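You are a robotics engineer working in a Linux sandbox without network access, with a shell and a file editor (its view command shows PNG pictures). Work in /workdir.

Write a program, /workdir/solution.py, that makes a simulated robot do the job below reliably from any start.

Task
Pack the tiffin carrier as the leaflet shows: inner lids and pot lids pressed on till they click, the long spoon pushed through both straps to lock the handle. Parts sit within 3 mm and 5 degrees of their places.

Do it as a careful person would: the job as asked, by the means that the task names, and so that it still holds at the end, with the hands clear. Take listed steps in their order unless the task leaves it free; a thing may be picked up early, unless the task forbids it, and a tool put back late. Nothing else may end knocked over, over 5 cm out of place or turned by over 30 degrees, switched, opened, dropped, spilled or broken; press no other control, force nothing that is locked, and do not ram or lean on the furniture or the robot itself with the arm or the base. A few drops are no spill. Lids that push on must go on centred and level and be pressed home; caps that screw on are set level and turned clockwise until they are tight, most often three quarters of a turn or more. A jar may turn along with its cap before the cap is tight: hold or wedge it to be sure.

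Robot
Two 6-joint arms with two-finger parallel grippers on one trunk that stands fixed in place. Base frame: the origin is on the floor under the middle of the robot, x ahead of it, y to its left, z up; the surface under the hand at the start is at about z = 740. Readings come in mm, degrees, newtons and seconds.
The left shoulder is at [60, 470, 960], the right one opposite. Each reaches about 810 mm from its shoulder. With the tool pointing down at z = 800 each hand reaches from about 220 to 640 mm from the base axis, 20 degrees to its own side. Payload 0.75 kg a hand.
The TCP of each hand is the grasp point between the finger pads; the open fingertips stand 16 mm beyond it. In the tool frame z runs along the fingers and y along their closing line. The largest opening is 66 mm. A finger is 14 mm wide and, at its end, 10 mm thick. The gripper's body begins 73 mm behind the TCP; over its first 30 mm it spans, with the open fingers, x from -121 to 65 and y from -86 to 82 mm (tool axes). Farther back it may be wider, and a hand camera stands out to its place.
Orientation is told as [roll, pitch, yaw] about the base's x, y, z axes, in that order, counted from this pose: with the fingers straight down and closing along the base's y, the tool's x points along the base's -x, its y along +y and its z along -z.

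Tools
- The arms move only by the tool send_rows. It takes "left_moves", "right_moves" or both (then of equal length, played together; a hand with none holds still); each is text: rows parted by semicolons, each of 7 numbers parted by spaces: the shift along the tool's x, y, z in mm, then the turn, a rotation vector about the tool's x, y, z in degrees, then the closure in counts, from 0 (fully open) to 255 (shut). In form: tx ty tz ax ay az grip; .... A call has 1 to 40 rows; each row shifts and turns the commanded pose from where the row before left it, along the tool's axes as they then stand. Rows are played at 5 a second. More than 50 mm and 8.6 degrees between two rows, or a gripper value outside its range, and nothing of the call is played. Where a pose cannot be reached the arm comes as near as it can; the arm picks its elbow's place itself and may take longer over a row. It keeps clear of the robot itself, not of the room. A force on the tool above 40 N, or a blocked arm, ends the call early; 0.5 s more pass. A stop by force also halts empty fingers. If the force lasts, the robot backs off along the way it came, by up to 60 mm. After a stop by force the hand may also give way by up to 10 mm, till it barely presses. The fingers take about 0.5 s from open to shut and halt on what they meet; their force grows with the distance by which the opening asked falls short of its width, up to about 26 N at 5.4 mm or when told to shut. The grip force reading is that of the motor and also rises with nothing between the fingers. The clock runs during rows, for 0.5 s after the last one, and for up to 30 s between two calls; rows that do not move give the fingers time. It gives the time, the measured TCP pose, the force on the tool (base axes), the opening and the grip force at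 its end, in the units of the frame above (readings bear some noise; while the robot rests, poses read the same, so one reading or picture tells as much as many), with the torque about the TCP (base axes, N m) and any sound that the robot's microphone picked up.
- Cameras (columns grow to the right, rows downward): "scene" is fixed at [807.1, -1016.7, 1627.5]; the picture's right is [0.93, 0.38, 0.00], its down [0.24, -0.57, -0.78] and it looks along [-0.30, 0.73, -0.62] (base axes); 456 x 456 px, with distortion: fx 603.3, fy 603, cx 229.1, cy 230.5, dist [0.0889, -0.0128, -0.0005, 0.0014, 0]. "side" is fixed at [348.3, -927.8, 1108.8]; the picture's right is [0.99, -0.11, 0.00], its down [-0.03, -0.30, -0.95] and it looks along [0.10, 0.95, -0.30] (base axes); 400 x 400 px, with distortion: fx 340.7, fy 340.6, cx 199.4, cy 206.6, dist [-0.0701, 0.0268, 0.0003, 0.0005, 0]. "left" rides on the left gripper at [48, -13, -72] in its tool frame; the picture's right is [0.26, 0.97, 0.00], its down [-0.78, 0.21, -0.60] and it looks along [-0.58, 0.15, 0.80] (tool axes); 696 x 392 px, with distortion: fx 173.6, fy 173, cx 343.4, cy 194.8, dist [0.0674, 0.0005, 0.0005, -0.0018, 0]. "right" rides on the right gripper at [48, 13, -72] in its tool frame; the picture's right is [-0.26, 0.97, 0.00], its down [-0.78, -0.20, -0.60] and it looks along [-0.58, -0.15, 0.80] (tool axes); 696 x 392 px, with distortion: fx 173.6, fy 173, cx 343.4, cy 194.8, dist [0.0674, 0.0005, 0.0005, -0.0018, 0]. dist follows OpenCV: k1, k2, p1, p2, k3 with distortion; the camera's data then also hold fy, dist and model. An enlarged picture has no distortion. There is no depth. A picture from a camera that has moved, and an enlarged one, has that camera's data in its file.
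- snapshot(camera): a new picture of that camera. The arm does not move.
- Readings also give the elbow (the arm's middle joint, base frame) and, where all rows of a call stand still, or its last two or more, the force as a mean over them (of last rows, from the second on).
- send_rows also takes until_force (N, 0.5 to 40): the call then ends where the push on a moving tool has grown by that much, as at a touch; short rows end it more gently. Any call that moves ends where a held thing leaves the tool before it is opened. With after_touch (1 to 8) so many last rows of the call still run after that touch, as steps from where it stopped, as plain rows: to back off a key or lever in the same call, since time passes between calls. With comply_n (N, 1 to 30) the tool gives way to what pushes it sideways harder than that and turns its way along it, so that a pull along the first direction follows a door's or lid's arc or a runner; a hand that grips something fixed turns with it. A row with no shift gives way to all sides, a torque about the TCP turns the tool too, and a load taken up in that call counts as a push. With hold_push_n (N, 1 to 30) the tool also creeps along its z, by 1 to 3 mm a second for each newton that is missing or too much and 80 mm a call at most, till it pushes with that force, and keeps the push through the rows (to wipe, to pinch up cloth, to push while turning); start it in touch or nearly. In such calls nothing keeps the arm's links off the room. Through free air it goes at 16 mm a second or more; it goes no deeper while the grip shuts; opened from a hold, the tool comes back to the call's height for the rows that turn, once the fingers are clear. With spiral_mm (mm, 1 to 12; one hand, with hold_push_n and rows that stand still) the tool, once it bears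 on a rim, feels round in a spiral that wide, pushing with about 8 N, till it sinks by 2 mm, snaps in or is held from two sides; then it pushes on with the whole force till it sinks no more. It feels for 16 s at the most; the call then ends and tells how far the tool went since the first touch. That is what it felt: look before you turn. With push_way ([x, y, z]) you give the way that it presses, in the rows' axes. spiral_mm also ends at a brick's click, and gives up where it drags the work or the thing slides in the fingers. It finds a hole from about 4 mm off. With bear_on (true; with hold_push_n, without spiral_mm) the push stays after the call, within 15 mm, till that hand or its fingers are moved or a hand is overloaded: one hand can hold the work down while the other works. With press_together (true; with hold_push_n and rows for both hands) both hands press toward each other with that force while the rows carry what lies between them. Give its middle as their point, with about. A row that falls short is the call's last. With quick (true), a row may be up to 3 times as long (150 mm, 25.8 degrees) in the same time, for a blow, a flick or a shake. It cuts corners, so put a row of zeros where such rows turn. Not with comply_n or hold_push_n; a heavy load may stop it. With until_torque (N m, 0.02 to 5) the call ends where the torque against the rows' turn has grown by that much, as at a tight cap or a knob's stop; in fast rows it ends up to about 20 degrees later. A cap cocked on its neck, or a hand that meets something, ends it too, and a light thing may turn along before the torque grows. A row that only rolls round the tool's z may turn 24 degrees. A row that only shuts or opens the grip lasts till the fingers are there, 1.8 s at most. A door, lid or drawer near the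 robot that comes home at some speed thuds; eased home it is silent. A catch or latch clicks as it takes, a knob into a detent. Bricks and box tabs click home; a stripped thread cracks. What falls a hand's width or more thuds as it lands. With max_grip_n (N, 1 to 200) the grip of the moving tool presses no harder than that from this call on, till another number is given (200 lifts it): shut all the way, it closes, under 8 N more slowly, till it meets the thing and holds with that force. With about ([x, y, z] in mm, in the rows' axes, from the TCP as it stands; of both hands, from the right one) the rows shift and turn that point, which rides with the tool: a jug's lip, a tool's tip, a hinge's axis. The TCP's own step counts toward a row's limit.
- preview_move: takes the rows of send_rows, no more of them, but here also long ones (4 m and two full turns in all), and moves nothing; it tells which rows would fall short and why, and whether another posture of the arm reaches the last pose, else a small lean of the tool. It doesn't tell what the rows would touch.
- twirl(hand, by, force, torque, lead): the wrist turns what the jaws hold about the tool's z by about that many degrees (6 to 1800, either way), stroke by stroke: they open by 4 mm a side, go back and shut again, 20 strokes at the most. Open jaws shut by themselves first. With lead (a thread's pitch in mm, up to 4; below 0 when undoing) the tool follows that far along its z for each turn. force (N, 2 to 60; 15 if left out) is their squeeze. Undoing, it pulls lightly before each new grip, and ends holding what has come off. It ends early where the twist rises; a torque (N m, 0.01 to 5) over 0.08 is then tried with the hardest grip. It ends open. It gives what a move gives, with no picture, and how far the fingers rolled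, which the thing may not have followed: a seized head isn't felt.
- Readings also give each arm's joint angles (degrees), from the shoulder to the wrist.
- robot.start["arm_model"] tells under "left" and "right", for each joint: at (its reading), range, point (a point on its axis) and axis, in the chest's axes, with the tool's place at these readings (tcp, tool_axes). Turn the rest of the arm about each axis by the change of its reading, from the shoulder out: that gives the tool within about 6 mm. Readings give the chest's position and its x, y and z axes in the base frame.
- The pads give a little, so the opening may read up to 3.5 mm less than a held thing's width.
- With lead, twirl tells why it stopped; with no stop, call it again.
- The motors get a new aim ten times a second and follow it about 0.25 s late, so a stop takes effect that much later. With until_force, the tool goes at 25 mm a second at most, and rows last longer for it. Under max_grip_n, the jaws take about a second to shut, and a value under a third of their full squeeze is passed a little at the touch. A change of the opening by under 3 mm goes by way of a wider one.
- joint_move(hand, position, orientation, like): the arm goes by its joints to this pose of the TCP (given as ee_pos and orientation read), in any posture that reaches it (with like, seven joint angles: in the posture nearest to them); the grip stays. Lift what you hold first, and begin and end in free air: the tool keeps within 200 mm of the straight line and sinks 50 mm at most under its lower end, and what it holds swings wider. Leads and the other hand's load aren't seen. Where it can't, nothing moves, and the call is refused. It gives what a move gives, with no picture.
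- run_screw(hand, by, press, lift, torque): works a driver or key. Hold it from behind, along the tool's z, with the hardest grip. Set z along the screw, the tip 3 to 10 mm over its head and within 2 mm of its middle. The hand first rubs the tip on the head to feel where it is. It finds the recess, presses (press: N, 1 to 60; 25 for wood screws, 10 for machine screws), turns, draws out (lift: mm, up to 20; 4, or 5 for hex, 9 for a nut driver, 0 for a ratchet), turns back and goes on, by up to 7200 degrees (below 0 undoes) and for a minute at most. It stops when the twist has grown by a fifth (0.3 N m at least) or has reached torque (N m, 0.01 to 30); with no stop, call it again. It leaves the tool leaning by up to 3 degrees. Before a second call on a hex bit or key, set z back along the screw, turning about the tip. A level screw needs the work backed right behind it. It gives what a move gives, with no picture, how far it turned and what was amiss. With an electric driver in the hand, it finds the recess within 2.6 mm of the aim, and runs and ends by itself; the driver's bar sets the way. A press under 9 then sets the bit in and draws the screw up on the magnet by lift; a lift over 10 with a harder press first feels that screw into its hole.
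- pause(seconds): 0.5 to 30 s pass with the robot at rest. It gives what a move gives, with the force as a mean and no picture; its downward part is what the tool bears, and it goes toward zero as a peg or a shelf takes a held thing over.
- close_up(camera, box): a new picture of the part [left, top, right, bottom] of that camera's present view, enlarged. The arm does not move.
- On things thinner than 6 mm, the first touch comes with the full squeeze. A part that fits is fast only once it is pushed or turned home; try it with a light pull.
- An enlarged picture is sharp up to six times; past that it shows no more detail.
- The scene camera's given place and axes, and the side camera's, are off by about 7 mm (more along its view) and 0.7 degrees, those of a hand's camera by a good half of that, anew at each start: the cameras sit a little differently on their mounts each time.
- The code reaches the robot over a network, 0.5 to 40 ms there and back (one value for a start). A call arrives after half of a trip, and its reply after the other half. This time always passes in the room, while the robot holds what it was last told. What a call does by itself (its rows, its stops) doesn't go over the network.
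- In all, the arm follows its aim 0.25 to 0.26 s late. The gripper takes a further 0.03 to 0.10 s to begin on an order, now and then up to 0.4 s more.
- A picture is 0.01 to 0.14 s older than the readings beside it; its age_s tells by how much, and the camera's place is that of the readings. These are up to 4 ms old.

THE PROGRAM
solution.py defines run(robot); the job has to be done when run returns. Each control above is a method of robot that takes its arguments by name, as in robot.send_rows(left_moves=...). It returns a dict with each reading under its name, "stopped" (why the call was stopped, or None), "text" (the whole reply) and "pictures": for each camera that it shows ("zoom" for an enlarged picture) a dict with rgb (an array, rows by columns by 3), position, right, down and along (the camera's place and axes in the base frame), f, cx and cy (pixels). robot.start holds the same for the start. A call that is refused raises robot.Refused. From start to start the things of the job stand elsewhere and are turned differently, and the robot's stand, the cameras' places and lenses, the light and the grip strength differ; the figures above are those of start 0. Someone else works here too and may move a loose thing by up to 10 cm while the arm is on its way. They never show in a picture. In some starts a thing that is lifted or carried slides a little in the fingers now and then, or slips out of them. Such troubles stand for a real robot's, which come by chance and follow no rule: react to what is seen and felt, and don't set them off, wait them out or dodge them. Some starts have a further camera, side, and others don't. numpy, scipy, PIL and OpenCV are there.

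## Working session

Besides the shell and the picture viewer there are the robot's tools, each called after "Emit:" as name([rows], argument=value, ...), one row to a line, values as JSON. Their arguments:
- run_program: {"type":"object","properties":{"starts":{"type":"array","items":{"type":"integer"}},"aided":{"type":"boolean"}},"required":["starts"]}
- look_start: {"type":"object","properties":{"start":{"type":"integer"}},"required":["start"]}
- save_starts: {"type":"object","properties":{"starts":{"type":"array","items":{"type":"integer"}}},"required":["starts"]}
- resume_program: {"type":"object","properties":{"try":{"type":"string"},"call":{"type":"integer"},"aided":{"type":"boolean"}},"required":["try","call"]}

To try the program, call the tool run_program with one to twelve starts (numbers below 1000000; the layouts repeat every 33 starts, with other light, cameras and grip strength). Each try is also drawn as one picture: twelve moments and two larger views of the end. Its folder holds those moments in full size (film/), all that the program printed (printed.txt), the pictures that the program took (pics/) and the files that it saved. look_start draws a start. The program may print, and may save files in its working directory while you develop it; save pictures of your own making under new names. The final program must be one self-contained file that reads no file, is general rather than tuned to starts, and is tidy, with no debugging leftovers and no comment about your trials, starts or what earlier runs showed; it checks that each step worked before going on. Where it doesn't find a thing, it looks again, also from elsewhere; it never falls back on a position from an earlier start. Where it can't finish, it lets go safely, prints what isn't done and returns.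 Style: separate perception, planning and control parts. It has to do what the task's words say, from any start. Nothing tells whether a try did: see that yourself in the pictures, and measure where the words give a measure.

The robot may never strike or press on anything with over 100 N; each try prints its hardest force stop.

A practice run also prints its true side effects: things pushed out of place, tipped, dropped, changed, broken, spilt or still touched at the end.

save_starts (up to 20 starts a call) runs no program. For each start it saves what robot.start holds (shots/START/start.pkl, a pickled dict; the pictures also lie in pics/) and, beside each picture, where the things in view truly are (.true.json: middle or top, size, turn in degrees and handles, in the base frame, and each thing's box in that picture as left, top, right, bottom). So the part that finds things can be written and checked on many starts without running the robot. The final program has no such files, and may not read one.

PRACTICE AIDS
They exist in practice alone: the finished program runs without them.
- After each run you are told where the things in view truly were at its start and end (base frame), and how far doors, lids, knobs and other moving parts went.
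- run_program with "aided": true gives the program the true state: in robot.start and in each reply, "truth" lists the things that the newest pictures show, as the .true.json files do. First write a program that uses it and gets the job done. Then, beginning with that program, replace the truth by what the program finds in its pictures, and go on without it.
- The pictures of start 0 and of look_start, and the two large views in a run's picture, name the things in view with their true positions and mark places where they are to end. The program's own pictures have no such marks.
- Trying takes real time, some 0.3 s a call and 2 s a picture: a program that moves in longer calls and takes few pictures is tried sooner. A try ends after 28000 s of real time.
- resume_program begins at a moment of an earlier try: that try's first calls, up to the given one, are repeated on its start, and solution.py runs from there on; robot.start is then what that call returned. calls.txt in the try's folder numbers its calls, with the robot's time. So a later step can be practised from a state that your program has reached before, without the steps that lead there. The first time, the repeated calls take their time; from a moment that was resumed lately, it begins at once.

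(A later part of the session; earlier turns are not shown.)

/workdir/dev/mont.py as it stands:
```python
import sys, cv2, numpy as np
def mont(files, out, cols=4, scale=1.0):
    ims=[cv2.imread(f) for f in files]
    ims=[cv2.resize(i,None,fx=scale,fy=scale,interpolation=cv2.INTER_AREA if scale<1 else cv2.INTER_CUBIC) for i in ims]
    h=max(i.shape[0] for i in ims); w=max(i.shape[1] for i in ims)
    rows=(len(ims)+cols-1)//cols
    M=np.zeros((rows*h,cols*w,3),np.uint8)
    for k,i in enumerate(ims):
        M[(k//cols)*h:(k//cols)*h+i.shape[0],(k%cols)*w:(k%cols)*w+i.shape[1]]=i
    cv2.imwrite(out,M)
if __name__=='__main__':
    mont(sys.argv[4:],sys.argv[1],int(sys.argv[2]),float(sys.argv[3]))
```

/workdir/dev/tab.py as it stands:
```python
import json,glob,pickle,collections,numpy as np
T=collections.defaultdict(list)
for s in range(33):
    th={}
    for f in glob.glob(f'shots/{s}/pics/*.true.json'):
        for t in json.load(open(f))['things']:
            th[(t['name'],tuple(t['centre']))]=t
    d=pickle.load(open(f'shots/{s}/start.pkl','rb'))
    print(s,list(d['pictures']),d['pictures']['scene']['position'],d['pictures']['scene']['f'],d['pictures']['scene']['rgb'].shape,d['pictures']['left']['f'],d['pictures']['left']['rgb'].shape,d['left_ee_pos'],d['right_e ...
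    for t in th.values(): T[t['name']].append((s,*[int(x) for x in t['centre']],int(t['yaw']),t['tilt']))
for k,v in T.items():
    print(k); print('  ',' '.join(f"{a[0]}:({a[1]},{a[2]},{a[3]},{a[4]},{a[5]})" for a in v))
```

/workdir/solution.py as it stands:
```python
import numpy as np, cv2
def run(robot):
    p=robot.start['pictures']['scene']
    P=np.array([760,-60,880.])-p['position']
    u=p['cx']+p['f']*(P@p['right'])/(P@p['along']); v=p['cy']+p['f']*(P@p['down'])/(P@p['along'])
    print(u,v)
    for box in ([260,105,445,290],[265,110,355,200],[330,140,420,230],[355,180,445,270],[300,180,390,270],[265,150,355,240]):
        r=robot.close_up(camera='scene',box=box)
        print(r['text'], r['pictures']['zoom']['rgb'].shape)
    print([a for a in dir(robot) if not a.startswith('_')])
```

```bash
cd /workdir; ls -R runs/003_start8; sed -i "s/int(t\['yaw'\]),t\['tilt'\]/int(t.get('yaw',999)),t.get('tilt')/" dev/tab.py; python3 dev/tab.py | tail -n +11; python3 dev/mont.py /tmp/m.png 3 1.3 runs/003_start8/pics/*zoom*.png
```

```text
runs/003_start8:
calls.txt
film
film.png
pics
printed.txt
solution.py

runs/003_start8/film:
00_0s.png
01_0s.png
02_0s.png
03_0s.png
04_0s.png
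05_0s.png
06_0s.png
07_0s.png
08_0s.png
09_0s.png
10_0s.png
11_0s.png

runs/003_start8/pics:
000_left.json
000_left.png
000_right.json
000_right.png
000_scene.json
000_scene.png
000_side.json
000_side.png
001_zoom.json
001_zoom.png
002_zoom.json
002_zoom.png
003_zoom.json
003_zoom.png
004_zoom.json
004_zoom.png
005_zoom.json
005_zoom.png
006_zoom.json
006_zoom.png
10 ['scene', 'right', 'left', 'side'] [ -562.3 -1058.9  1922.6] 603.3 (456, 456, 3) 173.6 (392, 696, 3) [340.1, 93.0, 997.3] [446.7, -332.8, 1021.7] [0.0, -0.2, 959.9]
11 ['scene', 'right', 'left', 'side'] [  52.7  654.  1719.7] 469.1 (456, 456, 3) 173.6 (392, 696, 3) [257.1, 648.3, 1068.4] [420.9, -238.5, 998.8] [0.0, 0.1, 959.9]
12 ['scene', 'right', 'left', 'side'] [ 746.1 -617.5 1599.1] 437.1 (456, 456, 3) 173.6 (392, 696, 3) [281.6, 63.7, 1058.7] [389.7, -313.4, 1086.5] [0.1, -0.2, 960.2]
13 ['scene', 'right', 'left', 'side'] [ 577.2 -531.3 1671.3] 416.4 (456, 456, 3) 173.6 (392, 696, 3) [316.8, 154.8, 1056.3] [331.2, -120.6, 998.0] [-0.1, -0.0, 960.1]
14 ['scene', 'right', 'left', 'side'] [-235.2 -976.1 2247. ] 603.3 (456, 456, 3) 173.6 (392, 696, 3) [283.4, 53.7, 1075.5] [330.2, -256.2, 1037.7] [-0.0, 0.1, 960.0]
15 ['scene', 'right', 'left', 'side'] [  48.6 -448.7 1711.5] 431.0 (456, 456, 3) 173.6 (392, 696, 3) [338.5, 98.3, 997.6] [347.4, -282.3, 1030.9] [-0.0, -0.0, 960.1]
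16 ['scene', 'right', 'left', 'side'] [ 724.1 -613.1 1590.4] 345.3 (456, 456, 3) 173.6 (392, 696, 3) [338.0, 101.5, 1027.0] [357.0, -216.4, 1050.8] [-0.0, 0.0, 960.0]
17 ['scene', 'right', 'left', 'side'] [ -564.9 -1040.6  1853.6] 603.3 (456, 456, 3) 173.6 (392, 696, 3) [311.5, 166.3, 1052.5] [331.4, -118.5, 998.1] [-0.1, -0.1, 960.1]
18 ['scene', 'right', 'left', 'side'] [ -442.7 -1644.3  2171.3] 603.3 (456, 456, 3) 173.6 (392, 696, 3) [351.4, 23.3, 996.5] [374.1, -322.9, 1029.7] [0.0, 0.0, 960.1]
19 ['scene', 'right', 'left', 'side'] [-149.  -636.  1947.8] 590.3 (456, 456, 3) 173.6 (392, 696, 3) [324.7, 139.0, 998.7] [373.6, -185.0, 998.4] [-0.0, -0.3, 960.2]
20 ['scene', 'right', 'left', 'side'] [ 634.1 -729.4 1473.2] 444.6 (456, 456, 3) 173.6 (392, 696, 3) [327.8, 130.5, 998.0] [299.9, -186.7, 1105.6] [-0.2, -0.1, 960.1]
21 ['scene', 'right', 'left', 'side'] [ 786.2 -629.  1588.2] 357.5 (456, 456, 3) 173.6 (392, 696, 3) [347.8, 52.0, 997.0] [329.4, -256.9, 1046.1] [0.1, -0.0, 959.8]
22 ['scene', 'right', 'left', 'side'] [ 268.8 -769.2 1421.7] 460.9 (456, 456, 3) 173.6 (392, 696, 3) [332.9, 115.7, 1034.3] [323.3, -140.2, 1033.3] [0.0, -0.1, 960.0]
23 ['scene', 'right', 'left', 'side'] [ 551.  -724.  1544.4] 423.8 (456, 456, 3) 173.6 (392, 696, 3) [338.4, 98.3, 999.0] [261.3, -123.2, 1081.5] [-0.0, 0.1, 960.2]
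24 ['scene', 'right', 'left', 'side'] [ 714.4  478.1 1709.9] 454.1 (456, 456, 3) 173.6 (392, 696, 3) [329.1, 127.4, 998.0] [373.6, -185.2, 998.2] [-0.2, 0.1, 960.0]
25 ['scene', 'right', 'left', 'side'] [ 820.  -585.7 1585.1] 425.8 (456, 456, 3) 173.6 (392, 696, 3) [338.8, 98.5, 1043.2] [429.5, -300.8, 1020.6] [-0.0, 0.0, 960.0]
26 ['scene', 'right', 'left', 'side'] [ 705.1 -585.4 1598.2] 403.0 (456, 456, 3) 173.6 (392, 696, 3) [329.0, 127.9, 1024.3] [313.7, -161.5, 1055.6] [0.0, 0.0, 960.2]
27 ['scene', 'right', 'left', 'side'] [ 230.1 -696.9 1429.2] 494.8 (456, 456, 3) 173.6 (392, 696, 3) [368.0, 196.0, 1020.2] [324.7, -138.1, 1044.4] [0.0, -0.0, 960.1]
28 ['scene', 'right', 'left', 'side'] [ 333.1  595.2 1711.2] 379.5 (456, 456, 3) 173.6 (392, 696, 3) [270.6, 101.1, 1063.3] [333.0, -115.8, 1044.7] [0.1, 0.0, 960.1]
29 ['scene', 'right', 'left', 'side'] [ 142.8 -773.8 1515.9] 455.0 (456, 456, 3) 173.6 (392, 696, 3) [333.8, 115.1, 1050.8] [323.1, -140.4, 1049.9] [-0.2, 0.1, 959.8]
30 ['scene', 'right', 'left', 'side'] [ 792.1  516.4 1601.4] 467.7 (456, 456, 3) 173.6 (392, 696, 3) [285.9, 37.0, 1041.3] [424.6, -312.1, 1047.5] [-0.1, 0.1, 960.1]
31 ['scene', 'right', 'left', 'side'] [ 824.9 -839.8 1886.1] 573.3 (456, 456, 3) 173.6 (392, 696, 3) [349.1, 43.6, 996.8] [293.5, -196.8, 1120.3] [-0.1, 0.1, 960.0]
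32 ['scene', 'right', 'left', 'side'] [  176.9 -1070.8  1607.1] 603.3 (456, 456, 3) 173.6 (392, 696, 3) [367.3, 196.7, 998.7] [370.6, -190.3, 1027.2] [0.1, 0.0, 960.0]
carrier frame
   0:(415,20,875,-90,0) 1:(465,120,875,-90,0) 2:(460,-27,875,-90,0) 3:(415,20,875,-90,0) 4:(465,120,875,-90,0) 5:(465,70,875,-90,0) 6:(465,70,875,-90,0) 7:(465,20,875,-90,0) 8:(415,-80,875,-90,0) 9:(465,70,875,-90,0) 10:(465,-30,875,-90,0) 11:(415,70,875,-90,0) 12:(465,-30,875,-90,0) 13:(415,70,875,-90,0) 14:(411,-26,875,-89,0) 15:(465,-30,875,-90,0) 16:(415,20,875,-90,0) 17:(415,70,875,-90,0) 18:(415,-30,875,-90,0) 19:(465,70,875,-90,0) 20:(415,20,875,-90,0) 21:(415,-30,875,-90,0) 22:(422,78,875,82,0) 23:(426,-2,875,178,0) 24:(415,20,875,-90,0) 25:(415,20,875,-90,0) 26:(415,20,875,-90,0) 27:(415,70,875,-90,0) 28:(465,70,875,-90,0) 29:(415,20,875,-90,0) 30:(465,-30,875,-90,0) 31:(415,-30,875,-90,0) 32:(415,70,875,-90,0)
rice tier
   0:(550,-140,777,-90,0) 1:(600,-40,777,-90,0) 2:(594,-188,777,-90,0) 3:(550,-140,777,-90,0) 4:(600,-40,777,-90,0) 5:(600,-90,777,-90,0) 6:(600,-90,777,-90,0) 7:(600,-140,777,-90,0) 8:(550,-240,777,-90,0) 9:(600,-90,777,-90,0) 10:(616,-194,777,-77,0) 11:(586,-98,777,2,0) 12:(600,-190,777,-90,0) 13:(566,-131,777,115,0) 14:(559,-194,777,101,0) 15:(600,-190,777,-90,0) 16:(550,-140,777,-90,0) 17:(550,-90,777,-90,0) 18:(550,-190,777,-90,0) 19:(600,-90,777,-90,0) 20:(550,-140,777,-90,0) 21:(550,-190,777,-90,0) 22:(550,-90,777,-90,0) 23:(550,-140,777,-90,0) 24:(550,-140,777,-90,0) 25:(550,-140,777,-90,0) 26:(579,-220,777,0,0) 27:(578,-68,777,1,0) 28:(600,-90,777,-90,0) 29:(550,-140,777,-90,0) 30:(600,-190,777,-90,0) 31:(550,-190,777,-90,0) 32:(560,-157,777,174,0)
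dal tier
   0:(585,168,777,100,0) 1:(707,269,774,146,8) 2:(596,132,777,-90,0) 3:(550,180,777,-90,0) 4:(668,287,777,-135,0) 5:(716,264,773,59,7) 6:(668,228,777,94,0) 7:(600,180,777,-90,0) 8:(606,73,777,143,0) 9:(600,230,777,-90,0) 10:(590,129,777,163,0) 11:(609,221,777,1,0) 12:(648,112,777,-93,0) 13:(627,211,777,-167,0) 14:(639,150,775,88,10) 15:(674,125,777,-70,0) 16:(653,155,775,175,9) 17:(550,230,777,-90,0) 18:(550,130,777,-90,0) 19:(647,227,777,-145,0) 20:(550,180,777,-90,0) 21:(631,121,777,112,0) 22:(614,201,777,1,0) 23:(621,207,777,178,0) 24:(474,183,777,-96,0) 25:(607,180,777,93,0) 26:(595,180,777,-85,0) 27:(599,225,777,-25,0) 28:(676,273,777,-32,0) 29:(575,176,777,-124,0) 30:(600,130,777,-90,0) 31:(670,129,773,-89,7) 32:(583,246,777,-91,0)
rasam tier
   0:(633,373,777,9,0) 1:(616,428,777,4,0) 2:(620,280,777,78,0) 3:(587,319,777,86,0) 4:(630,453,777,-96,0) 5:(587,442,777,-80,0) 6:(568,373,777,95,0) 7:(568,354,777,-156,0) 8:(550,275,777,47,0) 9:(631,371,777,-84,0) 10:(663,293,777,-5,0) 11:(640,387,776,130,11) 12:(562,282,777,104,0) 13:(629,419,777,122,0) 14:(532,320,777,148,0) 15:(633,304,777,-52,0) 16:(633,362,777,-25,0) 17:(548,414,777,30,0) 18:(559,309,777,-131,0) 19:(616,413,777,-102,0) 20:(654,334,774,-70,9) 21:(652,300,775,126,9) 22:(630,351,777,97,0) 23:(552,377,777,61,0) 24:(582,337,777,-177,0) 25:(597,373,777,112,0) 26:(641,363,776,-170,11) 27:(581,404,777,82,0) 28:(604,436,777,4,0) 29:(547,376,777,-70,0) 30:(640,282,777,150,0) 31:(592,330,777,-153,0) 32:(545,413,777,-79,0)
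empty tier
   0:(400,-140,777,-90,0) 1:(450,-40,777,-90,0) 2:(463,-162,777,-89,0) 3:(400,-140,777,-90,0) 4:(459,-20,777,-96,0) 5:(450,-90,777,-90,0) 6:(450,-90,777,-90,0) 7:(450,-140,777,-90,0) 8:(400,-240,777,-90,0) 9:(461,-75,777,175,0) 10:(450,-190,777,-90,0) 11:(400,-90,777,-90,0) 12:(450,-190,777,-90,0) 13:(400,-90,777,-90,0) 14:(399,-186,777,-89,0) 15:(450,-190,777,-90,0) 16:(400,-140,777,-90,0) 17:(400,-90,777,-90,0) 18:(400,-190,777,-90,0) 19:(450,-90,777,-90,0) 20:(400,-140,777,-90,0) 21:(400,-190,777,-90,0) 22:(400,-90,777,-90,0) 23:(400,-140,777,-90,0) 24:(400,-140,777,-90,0) 25:(400,-140,777,-90,0) 26:(400,-140,777,-90,0) 27:(415,-77,777,179,0) 28:(450,-90,777,-90,0) 29:(400,-140,777,-90,0) 30:(450,-190,777,-90,0) 31:(400,-190,777,-90,0) 32:(400,-90,777,-90,0)
spice powder pot
   0:(515,-255,762,-90,0) 1:(660,-156,762,-57,0) 2:(623,-296,762,79,0) 3:(515,-255,762,-90,0) 4:(345,-44,762,86,0) 5:(534,-276,762,-139,0) 6:(596,-209,762,-163,0) 7:(659,-248,762,177,0) 8:(540,-348,762,150,0) 9:(563,-228,762,-123,0) 10:(589,-307,762,173,0) 11:(515,-205,762,-90,0) 12:(322,-221,759,-54,20) 13:(289,-110,762,62,0) 14:(516,-299,762,-89,0) 15:(565,-305,762,-90,0) 16:(510,-245,762,-162,0) 17:(574,-203,762,92,0) 18:(605,-323,762,134,0) 19:(579,-214,762,6,0) 20:(495,-251,762,-23,0) 21:(525,-294,762,-150,0) 22:(494,-224,762,13,0) 23:(494,-253,762,85,0) 24:(462,-312,762,-14,0) 25:(594,-246,762,-168,0) 26:(356,-389,762,3,0) 27:(515,-205,762,-90,0) 28:(592,-202,762,-128,0) 29:(475,-262,762,15,0) 30:(565,-305,762,-90,0) 31:(515,-305,762,-90,0) 32:(294,-93,762,-28,0)
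cashew pot
   0:(528,-404,762,162,0) 1:(580,-249,762,-155,0) 2:(603,-436,762,-148,0) 3:(517,-325,762,111,0) 4:(553,-270,762,-12,0) 5:(533,-369,759,38,24) 6:(625,-312,762,25,0) 7:(518,-420,759,-158,24) 8:(611,-507,762,72,0) 9:(496,-359,762,-50,0) 10:(560,-474,758,-128,19) 11:(529,-276,762,-163,0) 12:(543,-401,762,97,0) 13:(411,-319,762,-88,0) 14:(585,-432,762,134,0) 15:(636,-395,762,-100,0) 16:(386,-420,759,-151,23) 17:(412,-355,762,-35,0) 18:(534,-409,762,112,0) 19:(650,-368,760,-168,26) 20:(609,-344,762,44,0) 21:(362,-444,762,95,0) 22:(395,-315,762,163,0) 23:(574,-388,762,-24,0) 24:(590,-253,762,-108,0) 25:(587,-403,762,-162,0) 26:(499,-393,762,-168,0) 27:(512,-302,762,-132,0) 28:(399,-356,762,-140,0) 29:(590,-304,762,21,0) 30:(629,-448,762,94,0) 31:(510,-414,762,129,0) 32:(592,-356,762,92,0)
carrier lid
   0:(570,20,764,-90,0) 1:(598,110,764,-91,0) 2:(615,-28,764,-90,0) 3:(570,20,764,-90,0) 4:(620,120,764,-90,0) 5:(620,70,764,-90,0) 6:(616,90,764,-91,0) 7:(620,20,764,-90,0) 8:(570,-80,764,-90,0) 9:(620,70,764,-90,0) 10:(626,-37,764,-169,0) 11:(570,70,764,-90,0) 12:(620,-30,764,-90,0) 13:(570,70,764,-90,0) 14:(566,-23,764,-89,0) 15:(617,-44,764,20,0) 16:(570,20,764,-90,0) 17:(570,70,764,-90,0) 18:(570,-30,764,-90,0) 19:(620,70,764,-90,0) 20:(570,20,764,-90,0) 21:(570,-30,764,-90,0) 22:(570,70,764,-90,0) 23:(569,44,764,82,0) 24:(571,0,764,2,0) 25:(570,20,764,-90,0) 26:(570,20,764,-90,0) 27:(570,70,764,-90,0) 28:(620,70,764,-90,0) 29:(570,20,764,-90,0) 30:(611,-23,764,-171,0) 31:(570,-30,764,-90,0) 32:(570,70,764,-90,0)
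carrier handle
   0:(335,-280,777,-90,0) 1:(385,-180,777,-90,0) 2:(337,-209,777,105,0) 3:(335,-280,777,-90,0) 4:(385,-180,777,-90,0) 5:(385,-230,777,-90,0) 6:(385,-230,777,-90,0) 7:(385,-280,777,-90,0) 8:(335,-380,777,-90,0) 9:(385,-230,777,-90,0) 10:(338,-323,777,106,0) 11:(335,-230,777,-90,0) 12:(385,-330,777,-90,0) 13:(313,-277,777,-57,0) 14:(310,-273,777,91,0) 15:(353,-287,777,-88,0) 16:(335,-280,777,-90,0) 17:(335,-230,777,-90,0) 18:(335,-330,777,-90,0) 19:(342,-133,777,-104,0) 20:(335,-280,777,-90,0) 21:(335,-330,777,-90,0) 22:(335,-230,777,-90,0) 23:(335,-280,777,-90,0) 24:(296,-266,777,-84,0) 25:(318,-294,777,-78,0) 26:(335,-280,777,-90,0) 27:(257,-201,767,88,0) 28:(339,-187,777,97,0) 29:(295,-301,777,106,0) 30:(394,-415,777,-67,0) 31:(335,-330,777,-90,0) 32:(313,-272,777,117,0)
long spoon
   0:(312,28,768,-90,11) 1:(362,128,768,-90,11) 2:(357,-19,768,-90,11) 3:(312,28,768,-90,11) 4:(362,128,768,-90,11) 5:(362,78,768,-90,11) 6:(362,78,768,-90,11) 7:(362,28,768,-90,11) 8:(312,-72,768,-90,11) 9:(362,78,768,-90,11) 10:(362,-22,768,-90,11) 11:(312,78,768,-90,11) 12:(362,-22,768,-90,11) 13:(312,78,768,-90,11) 14:(309,-20,768,-89,11) 15:(362,-22,768,-90,11) 16:(312,28,768,-90,11) 17:(312,78,768,-90,11) 18:(312,-22,768,-90,11) 19:(362,78,768,-90,11) 20:(312,28,768,-90,11) 21:(312,-22,768,-90,11) 22:(312,78,768,-90,11) 23:(312,28,768,-90,11) 24:(312,28,768,-90,11) 25:(312,28,768,-90,11) 26:(312,28,768,-90,11) 27:(312,78,768,-90,11) 28:(362,78,768,-90,11) 29:(312,28,768,-90,11) 30:(362,-22,768,-90,11) 31:(312,-22,768,-90,11) 32:(312,78,768,-90,11)
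inner lid
   0:(400,180,758,-90,0) 0:(430,393,758,-3,0) 1:(450,280,758,-90,0) 1:(384,482,758,104,0) 2:(446,133,758,-90,0) 2:(446,283,758,-90,0) 3:(400,180,758,-90,0) 3:(337,393,758,172,0) 4:(450,280,758,-90,0) 4:(479,455,758,-81,0) 5:(450,230,758,-90,0) 5:(359,410,758,69,0) 6:(450,230,758,-90,0) 6:(364,426,758,-60,0) 7:(450,180,758,-90,0) 7:(373,317,758,-164,0) 8:(401,110,758,-95,0) 8:(345,273,758,-27,0) 9:(450,230,758,-90,0) 9:(431,373,758,-167,0) 10:(450,130,758,-90,0) 10:(449,319,758,55,0) 11:(384,274,758,59,0) 11:(331,446,758,173,0) 12:(450,130,758,-90,0) 12:(364,306,758,-32,0) 13:(421,228,758,159,0) 13:(308,394,758,-117,0) 14:(430,124,758,176,0) 14:(318,289,758,68,0) 15:(507,130,758,-12,0) 15:(417,316,758,-42,0) 16:(400,180,758,-90,0) 16:(445,341,758,-86,0) 17:(400,230,758,-90,0) 17:(352,395,758,10,0) 18:(400,130,758,-90,0) 18:(329,348,758,172,0) 19:(351,256,758,-171,0) 19:(405,424,758,-143,0) 20:(400,180,758,-90,0) 20:(490,330,758,159,0) 21:(400,130,758,-90,0) 21:(423,288,758,-56,0) 22:(474,335,758,83,0) 22:(318,433,758,-27,0) 23:(400,180,758,-90,0) 23:(353,361,758,176,0) 24:(311,224,758,-10,0) 24:(308,366,758,18,0) 25:(419,194,758,-113,0) 25:(368,346,758,13,0) 26:(319,208,758,89,0) 26:(422,354,758,-90,0) 27:(400,230,758,-90,0) 27:(419,411,758,14,0) 28:(450,230,758,-90,0) 28:(378,433,758,-104,0) 29:(383,204,758,-95,0) 29:(307,336,758,-93,0) 30:(450,130,758,-90,0) 30:(385,286,758,119,0) 31:(431,121,758,116,0) 31:(385,308,758,-135,0) 32:(426,256,758,148,0) 32:(350,405,758,11,0)
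pot lid
   0:(377,-415,758,-106,32) 0:(425,-255,760,-90,0) 1:(496,-295,760,-144,0) 1:(475,-155,760,-90,0) 2:(434,-436,760,-127,0) 2:(485,-289,760,8,0) 3:(425,-335,760,-90,0) 3:(425,-255,760,-90,0) 4:(466,-302,760,10,0) 4:(475,-155,760,-90,0) 5:(629,-346,760,-163,0) 5:(475,-205,760,-90,0) 6:(477,-326,760,139,0) 6:(475,-205,760,-90,0) 7:(475,-335,760,-90,0) 7:(475,-255,760,-90,0) 8:(466,-500,760,-49,0) 8:(429,-344,760,6,0) 9:(582,-370,757,-156,23) 9:(475,-205,760,-90,0) 10:(478,-399,760,-160,0) 10:(475,-305,760,-90,0) 11:(441,-336,760,-91,0) 11:(422,-216,760,15,0) 12:(475,-385,760,-90,0) 12:(475,-305,760,-90,0) 13:(491,-369,757,155,24) 13:(417,-194,760,-63,0) 14:(493,-405,760,66,0) 14:(426,-301,760,-89,0) 15:(527,-468,757,-59,25) 15:(443,-345,760,-141,0) 16:(425,-335,760,-90,0) 16:(425,-255,760,-90,0) 17:(425,-285,760,-90,0) 17:(425,-205,760,-90,0) 18:(447,-440,760,33,0) 18:(425,-305,760,-90,0) 19:(512,-339,760,20,0) 19:(475,-205,760,-90,0) 20:(505,-398,760,-110,0) 20:(407,-322,760,-6,0) 21:(457,-471,756,139,21) 21:(425,-305,760,-90,0) 22:(468,-378,755,-85,17) 22:(425,-205,760,-90,0) 23:(474,-357,760,121,0) 23:(425,-255,760,-90,0) 24:(560,-417,758,-116,27) 24:(378,-295,760,126,0) 25:(432,-367,760,-132,0) 25:(425,-255,760,-90,0) 26:(603,-340,760,44,0) 26:(451,-271,760,-69,0) 27:(416,-291,760,-30,0) 27:(425,-205,760,-90,0) 28:(532,-340,760,56,0) 28:(475,-205,760,-90,0) 29:(590,-406,760,-54,0) 29:(433,-355,760,-17,0) 30:(546,-415,760,159,0) 30:(475,-305,760,-90,0) 31:(601,-414,760,-43,0) 31:(425,-305,760,-90,0) 32:(535,-278,760,-29,0) 32:(425,-205,760,-90,0)
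spoon rest
   0:(312,45,760,-90,0) 1:(362,145,760,-90,0) 2:(357,-2,760,-90,0) 3:(312,45,760,-90,0) 4:(362,145,760,-90,0) 5:(362,95,760,-90,0) 6:(362,95,760,-90,0) 7:(362,45,760,-90,0) 8:(312,-55,760,-90,0) 10:(362,-5,760,-90,0) 12:(362,-5,760,-90,0) 13:(312,95,760,-90,0) 14:(308,-3,760,-89,0) 15:(362,-5,760,-90,0) 16:(312,45,760,-90,0) 17:(312,95,760,-90,0) 18:(312,-5,760,-90,0) 19:(362,95,760,-90,0) 20:(312,45,760,-90,0) 21:(312,-5,760,-90,0) 22:(312,95,760,-90,0) 23:(312,45,760,-90,0) 24:(312,45,760,-90,0) 25:(312,45,760,-90,0) 26:(312,45,760,-90,0) 27:(312,95,760,-90,0) 28:(362,95,760,-90,0) 29:(312,45,760,-90,0) 30:(362,-5,760,-90,0) 31:(312,-5,760,-90,0) 32:(312,95,760,-90,0)
blue board
   0:(460,20,745,-90,0) 1:(510,120,745,-90,0) 2:(505,-28,745,-90,0) 3:(460,20,745,-90,0) 4:(510,120,745,-90,0) 5:(510,70,745,-90,0) 6:(510,70,745,-90,0) 7:(510,20,745,-90,0) 8:(460,-80,745,-90,0) 10:(510,-30,745,-90,0) 12:(510,-30,745,-90,0) 13:(460,70,745,-90,0) 14:(456,-25,745,-89,0) 15:(510,-30,745,-90,0) 16:(460,20,745,-90,0) 17:(460,70,745,-90,0) 18:(460,-30,745,-90,0) 19:(510,70,745,-90,0) 20:(460,20,745,-90,0) 21:(460,-30,745,-90,0) 22:(460,70,745,-90,0) 23:(460,20,745,-90,0) 24:(460,20,745,-90,0) 25:(460,20,745,-90,0) 26:(460,20,745,-90,0) 27:(460,70,745,-90,0) 28:(510,70,745,-90,0) 29:(460,20,745,-90,0) 30:(510,-30,745,-90,0) 31:(460,-30,745,-90,0) 32:(460,70,745,-90,0)
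orange t-shirt
   9:(439,662,778,999,None) 11:(389,662,778,999,None)
blue plastic basin
   9:(545,657,765,-90,0) 11:(495,657,765,-90,0)
```

View /tmp/m.png

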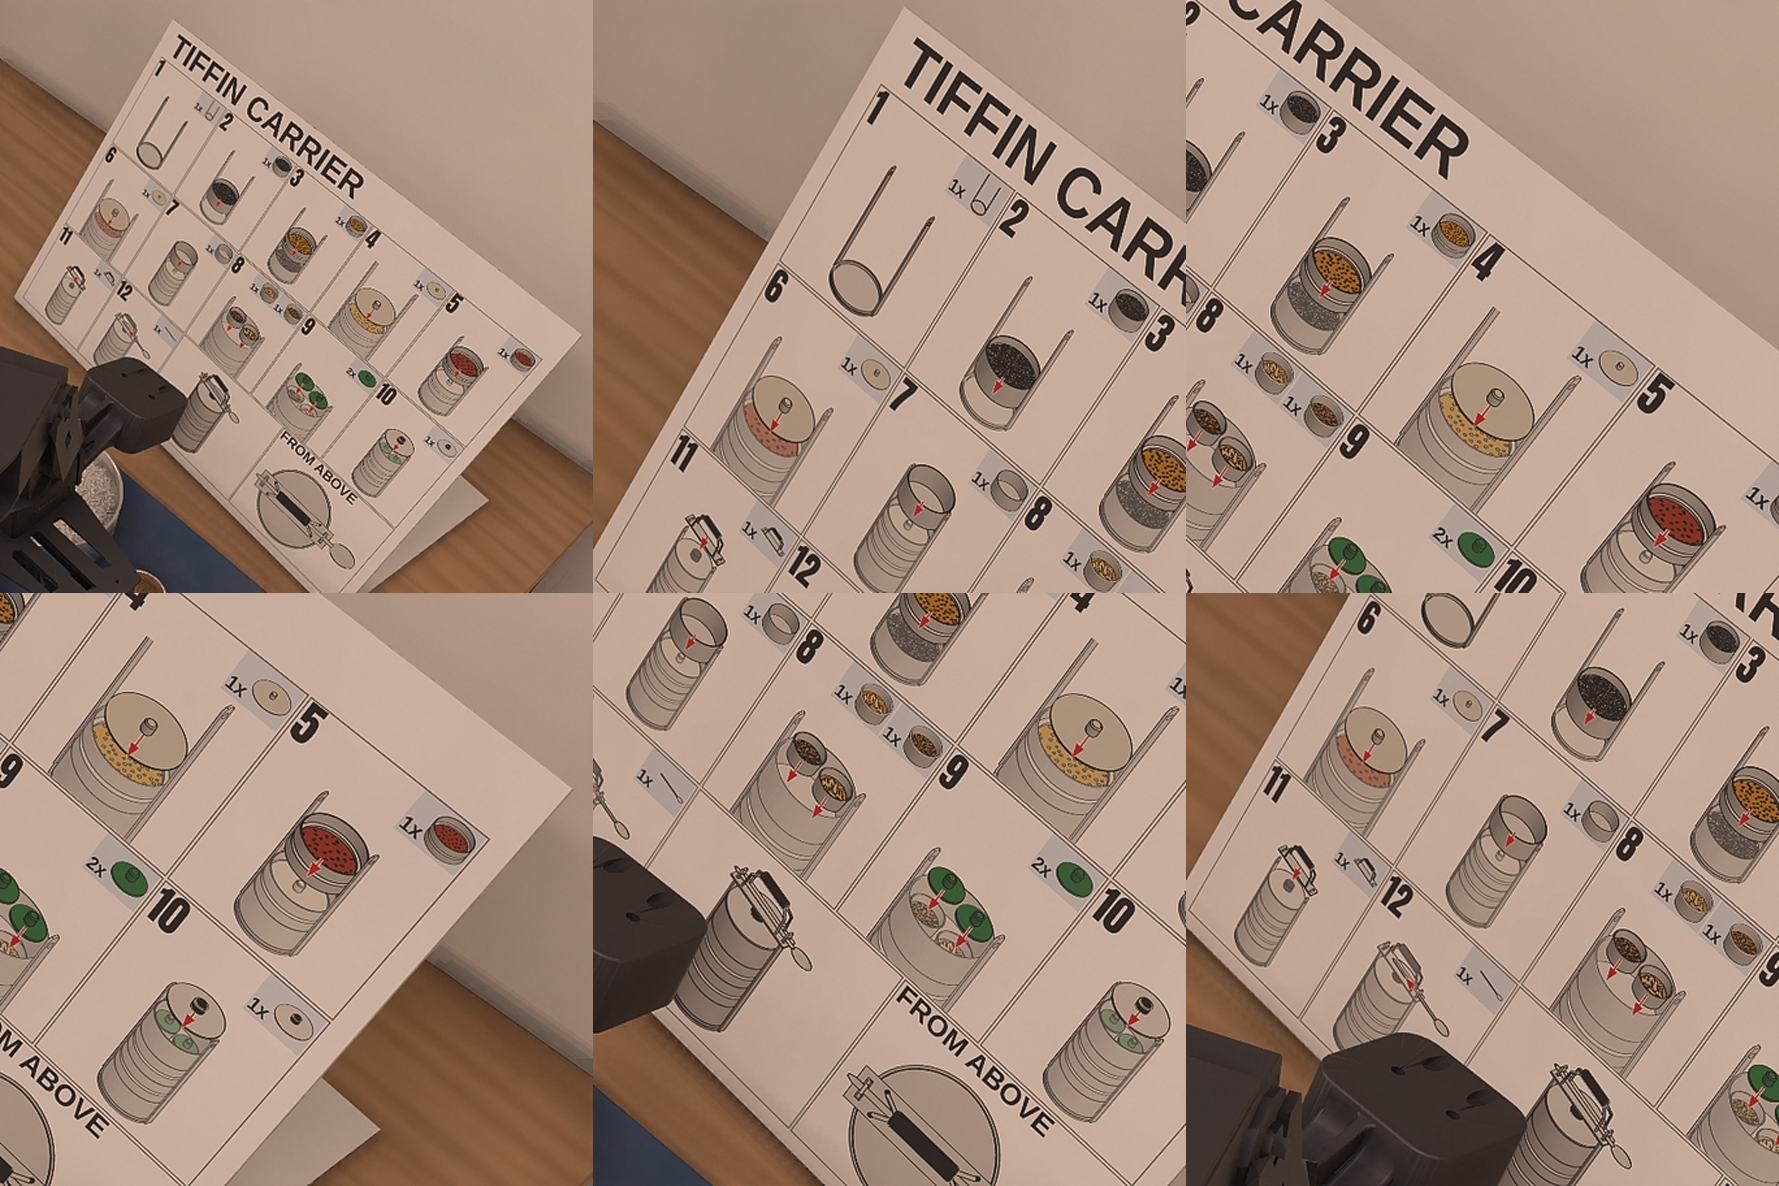

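```bash
cd /workdir; cat > dev/xlib.py <<'E'
import numpy as np, cv2, pickle, time
from scipy.spatial.transform import Rotation as Rot
R0=np.diag([-1.,1,-1])
def rpy2R(o): return Rot.from_euler('xyz',o,degrees=True).as_matrix()@R0
def R2rpy(R): return Rot.from_matrix(R@R0).as_euler('xyz',degrees=True)
def toolR(heading,tilt,roll=0):
    return Rot.from_euler('z',heading,degrees=True).as_matrix()@Rot.from_euler('y',-tilt,degrees=True).as_matrix()@R0@Rot.from_euler('z',roll,degrees=True).as_matrix()
class X:
    def __init__(s,robot):
        s.r=robot; s.last=robot.start; s.log=[('start',{},s.slim(robot.start))]; s.grip={'left':0,'right':0}
    def slim(s,r):
        return {k:({c:{a:b for a,b in p.items() if a!='rgb'} for c,p in v.items()} if k=='pictures' else v) for k,v in r.items()}
    def call(s,name,**kw):
        t=time.time()
        r=getattr(s.r,name)(**kw)
        s.log.append((name,kw,s.slim(r)))
        s.dt=time.time()-t
        if 'left_ee_pos' in r: s.last=r
        return r
    def pose(s,h): return np.array(s.last[h+'_ee_pos']),rpy2R(s.last[h+'_orientation'])
    def rows(s,h,p,R,step=40,ang=8,hold=0):
        p0,Ra=s.pose(h)
        w=Rot.from_matrix(Ra.T@R).as_rotvec()
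        n=int(max(1,np.ceil(np.linalg.norm(p-p0)/step),np.ceil(np.degrees(np.linalg.norm(w))/ang)))
        out=[]
        for i in range(n):
            Ri=Ra@Rot.from_rotvec(w*i/n).as_matrix()
            out.append([*(Ri.T@(p-p0)/n),*np.degrees(w/n),s.grip[h]])
        return out+[[0]*6+[s.grip[h]]]*hold
    def send(s,h,rows,**kw):
        return s.call('send_rows',**{h+'_moves':';'.join(' '.join('%.3f'%v for v in r[:6])+' %d'%r[6] for r in rows)},**kw)
    def go(s,h,p,R,step=40,hold=0,**kw):
        p=np.array(p,float)
        r=s.send(h,s.rows(h,p,R,step,hold=hold),**kw)
        q,Q=s.pose(h)
        print('go',h,p.round(1),'err',(q-p).round(1),np.degrees(Rot.from_matrix(Q@R.T).as_rotvec()).round(1),'F',r[h+'_force'],r['stopped'],'dt %.2f'%s.dt,'t',r['t'],list(r.get('pictures',{})))
        return r
    def zoom(s,cam,pic,P,k):
        d=np.array(P)-pic['position']
        Rm=np.array([pic['right'],pic['down'],pic['along']])
        K=np.array([[pic['f'],0,pic['cx']],[0,pic['fy'],pic['cy']],[0,0,1]])
        u,v=cv2.projectPoints((Rm@d)[None],np.zeros(3),np.zeros(3),K,pic['dist'])[0].ravel()
        H,W=pic['rgb'].shape[:2]
        u=np.clip(u,W/k/2,W-W/k/2); v=np.clip(v,H/k/2,H-H/k/2)
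        return s.call('close_up',camera=cam,box=[int(u-W/k/2),int(v-H/k/2),int(u+W/k/2),int(v+H/k/2)])
    def save(s): pickle.dump(s.log,open('log.pkl','wb'))
E
cat > dev/e1.py <<'E'
def run(robot):
    x=X(robot)
    import os; print(os.getcwd(), os.listdir('.'))
    print(robot.start.get('truth'))
    r=x.go('left',[300,250,1050],toolR(-20,0))
    print(r['text'])
    r=x.go('right',[540,-120,980],toolR(10,20))
    print(r['text'])
    r=x.call('snapshot',camera='right'); print(r['text'],x.dt, r.keys()); pic=r['pictures']['right']
    for b in ([232,60,464,191],[232,130,464,261],[100,100,332,231],[350,100,582,231]):
        r=x.call('close_up',camera='right',box=b); print(r['text'],x.dt,r.keys(),{a:b for a,b in r['pictures']['zoom'].items() if a!='rgb'})
    r=x.call('preview_move',right_moves='0 0 40 0 0 0 0;0 0 400 0 0 0 0'); print(r['text'],x.dt)
    for i in range(3):
        r=x.send('right',[[0,0,0,0,0,0,0]]); print(x.pose('right')[0],r['right_force'])
    for d in (1,1,1,1,1,1,1,1,-1,-1,-1,-1,-1,-1,-1,-1,-1,-1,-1,-1):
        r=x.send('right',[[0,d,0,0,0,0,0]]); print(d,x.pose('right')[0],r['right_orientation'],r['right_force'],r['right_joint angles'])
    for d in (1,1,1,1,1,1,1,1,-1,-1,-1,-1,-1,-1,-1,-1,-1,-1,-1,-1):
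        r=x.send('right',[[0,0,d,0,0,0,0]]); print(d,x.pose('right')[0],r['right_orientation'],r['right_force'],r['right_joint angles'])
    x.save()
E
cat dev/xlib.py dev/e1.py > solution.py
```

```text
(no output)
```

Emit:
run_program(starts=[0], aided=true)

```text
start 0: the program ran to its end; ended at 34 s after 51 calls; force stops 0; side effects: none; picture: runs/004_start0/film.png
truly, at the start (base frame, mm): carrier frame middle [415.0, 20.0, 875.0], turned -90.0 degrees; rice tier middle [550.0, -140.0, 777.0], turned -90.0 degrees; dal tier middle [585.0, 168.0, 777.0], turned 100.0 degrees; rasam tier middle [633.0, 373.0, 777.0], turned 9.0 degrees; empty tier middle [400.0, -140.0, 777.0], turned -90.0 degrees; spice powder pot middle [515.0, -255.0, 762.0], turned -90.0 degrees; cashew pot middle [528.0, -404.0, 762.0], turned 162.0 degrees; carrier lid middle [570.0, 20.0, 764.0], turned -90.0 degrees; carrier handle middle [335.0, -280.0, 777.0], turned -90.0 degrees; long spoon middle [312.0, 28.0, 768.0], turned -90.0 degrees; inner lid middle [400.0, 180.0, 758.0], turned -90.0 degrees; inner lid middle [430.0, 393.0, 758.0], turned -3.0 degrees; pot lid middle [377.0, -415.0, 758.0], turned -106.0 degrees; pot lid middle [425.0, -255.0, 760.0], turned -90.0 degrees; spoon rest middle [312.0, 45.0, 760.0], turned -90.0 degrees; blue board middle [460.0, 20.0, 745.0], turned -90.0 degrees
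truly, at the end (base frame, mm): carrier frame middle [415.0, 20.0, 875.0], turned -90.0 degrees; rice tier middle [550.0, -140.0, 777.0], turned -90.0 degrees; dal tier middle [585.0, 168.0, 777.0], turned 100.0 degrees; rasam tier middle [633.0, 373.0, 777.0], turned 9.0 degrees; empty tier middle [400.0, -140.0, 777.0], turned -90.0 degrees; spice powder pot middle [515.0, -255.0, 762.0], turned -90.0 degrees; cashew pot middle [528.0, -404.0, 762.0], turned 162.0 degrees; carrier lid middle [570.0, 20.0, 764.0], turned -90.0 degrees; carrier handle middle [335.0, -280.0, 777.0], turned -90.0 degrees; long spoon middle [312.0, 28.0, 768.0], turned -90.0 degrees; inner lid middle [400.0, 180.0, 758.0], turned -90.0 degrees; inner lid middle [430.0, 393.0, 758.0], turned -3.0 degrees; pot lid middle [377.0, -415.0, 758.0], turned -106.0 degrees; pot lid middle [425.0, -255.0, 760.0], turned -90.0 degrees; blue board middle [460.0, 20.0, 745.0], turned -90.0 degrees; tiffin carrier leaflet middle [793.0, -168.0, 873.0], turned -85.0 degrees
-1 [ 540.4 -118.7  971.9] [-0.3, -19.3, 10.1] [6.3, 4.6, 1.2] [39.3, 39.7, 0.0, 48.8, -9.8, 74.9, 30.4]
-1 [ 540.1 -120.1  969.2] [-0.5, -19.0, 10.2] [7.1, 5.0, 1.0] [39.3, 39.7, 0.0, 49.2, -9.8, 74.8, 30.3]
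-1 [ 540.9 -121.2  968. ] [-0.5, -18.9, 10.2] [5.8, 6.6, 1.1] [39.1, 39.7, 0.0, 49.5, -9.8, 74.6, 30.3]
-1 [ 541.7 -122.1  968. ] [-0.6, -18.9, 10.2] [6.5, 4.5, 0.8] [39.0, 39.7, 0.0, 49.5, -9.8, 74.6, 30.1]
1 [ 541.6 -122.   967. ] [-0.5, -19.0, 10.2] [6.9, 5.9, -0.1] [39.0, 39.7, 0.0, 49.8, -9.8, 74.3, 30.1]
1 [ 541.7 -122.3  967.1] [-0.5, -19.0, 10.3] [1.8, 1.2, -0.8] [39.0, 39.6, 0.0, 49.8, -9.8, 74.3, 30.1]
1 [ 542.1 -122.7  967.1] [-0.5, -19.0, 10.2] [3.2, 3.2, 0.2] [38.9, 39.6, 0.0, 49.8, -9.8, 74.3, 30.0]
1 [ 542.2 -122.6  967.2] [-0.5, -19.0, 10.2] [2.9, 2.2, 0.4] [38.9, 39.6, 0.0, 49.8, -9.8, 74.2, 30.0]
1 [ 543.1 -122.2  967.9] [-0.3, -19.3, 10.2] [5.2, 4.2, 1.3] [38.9, 39.6, 0.0, 49.8, -9.8, 74.0, 30.0]
1 [ 543.4 -122.5  967.9] [-0.3, -19.3, 10.2] [2.3, 2.5, 0.3] [38.9, 39.6, 0.0, 49.8, -9.8, 73.9, 30.0]
1 [ 543.6 -122.3  968. ] [-0.3, -19.4, 10.2] [3.4, 2.9, 0.9] [38.9, 39.6, 0.0, 49.8, -9.8, 73.8, 30.0]
1 [ 543.6 -122.4  968. ] [-0.3, -19.4, 10.2] [2.1, 2.3, 0.5] [38.9, 39.6, 0.0, 49.9, -9.8, 73.8, 30.0]
-1 [ 543.6 -122.4  968. ] [-0.3, -19.4, 10.2] [2.8, 1.9, 1.0] [38.9, 39.6, 0.0, 49.9, -9.8, 73.8, 30.0]
-1 [ 543.6 -122.4  968. ] [-0.3, -19.4, 10.2] [3.2, 3.3, 0.9] [38.9, 39.6, 0.0, 49.9, -9.8, 73.8, 30.0]
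-1 [ 543.5 -122.4  968.1] [-0.3, -19.4, 10.2] [2.1, 1.8, -0.1] [38.9, 39.5, 0.0, 49.9, -9.8, 73.8, 30.0]
-1 [ 542.8 -122.7  967.7] [-0.3, -19.2, 10.2] [1.3, 1.4, -1.0] [38.9, 39.5, 0.0, 49.9, -9.8, 74.0, 30.0]
-1 [ 542.6 -122.8  967.8] [-0.4, -19.2, 10.2] [1.0, 2.1, -0.4] [38.9, 39.5, 0.0, 49.9, -9.8, 74.0, 30.0]
-1 [ 542.3 -123.2  967.8] [-0.4, -19.1, 10.1] [1.6, 0.8, -0.8] [38.9, 39.5, 0.0, 49.9, -9.8, 74.2, 30.0]
-1 [ 542.4 -123.3  968. ] [-0.4, -19.0, 10.1] [1.8, 1.2, -1.2] [38.9, 39.5, 0.0, 49.9, -9.8, 74.3, 30.0]
-1 [ 541.7 -123.5  968. ] [-0.5, -18.8, 10.1] [0.8, 0.7, -1.6] [38.9, 39.5, 0.0, 49.9, -9.8, 74.5, 30.0]
-1 [ 541.7 -123.5  968.2] [-0.5, -18.9, 10.1] [2.1, 1.5, -0.7] [38.9, 39.5, 0.0, 49.9, -9.8, 74.5, 30.0]
-1 [ 541.6 -123.5  968.5] [-0.5, -18.9, 10.1] [2.3, 1.2, -1.1] [38.9, 39.4, 0.0, 49.8, -9.7, 74.5, 30.0]
-1 [ 541.3 -124.   968.6] [-0.6, -18.8, 10.1] [4.1, 4.0, -0.4] [38.9, 39.4, 0.0, 49.8, -9.7, 74.6, 30.0]
-1 [ 540.8 -124.4  968.6] [-0.6, -18.7, 10.1] [3.6, 2.2, -1.7] [38.9, 39.4, 0.0, 49.8, -9.7, 74.8, 30.0]
```

```bash
cd /workdir; D=$(ls -d runs/* | tail -1); ls $D $D/pics; cat $D/calls.txt | head -20
```

```text
runs/004_start0:
calls.txt
film
film.png
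log.pkl
pics
printed.txt
solution.py

runs/004_start0/pics:
000_left.json
000_left.png
000_right.json
000_right.png
000_scene.json
000_scene.png
000_side.json
000_side.png
003_right.json
003_right.png
004_zoom.json
004_zoom.png
005_zoom.json
005_zoom.png
006_zoom.json
006_zoom.png
007_zoom.json
007_zoom.png
1 1.4 s send_rows
2 3.1 s send_rows
3 3.1 s snapshot
4 3.1 s close_up
5 3.1 s close_up
6 3.1 s close_up
7 3.1 s close_up
8 3.2 s preview_move
9 3.9 s send_rows
10 4.6 s send_rows
11 5.3 s send_rows
12 6.0 s send_rows
13 6.7 s send_rows
14 7.4 s send_rows
15 8.2 s send_rows
16 8.9 s send_rows
17 9.6 s send_rows
18 10.3 s send_rows
19 11.0 s send_rows
20 11.7 s send_rows
```

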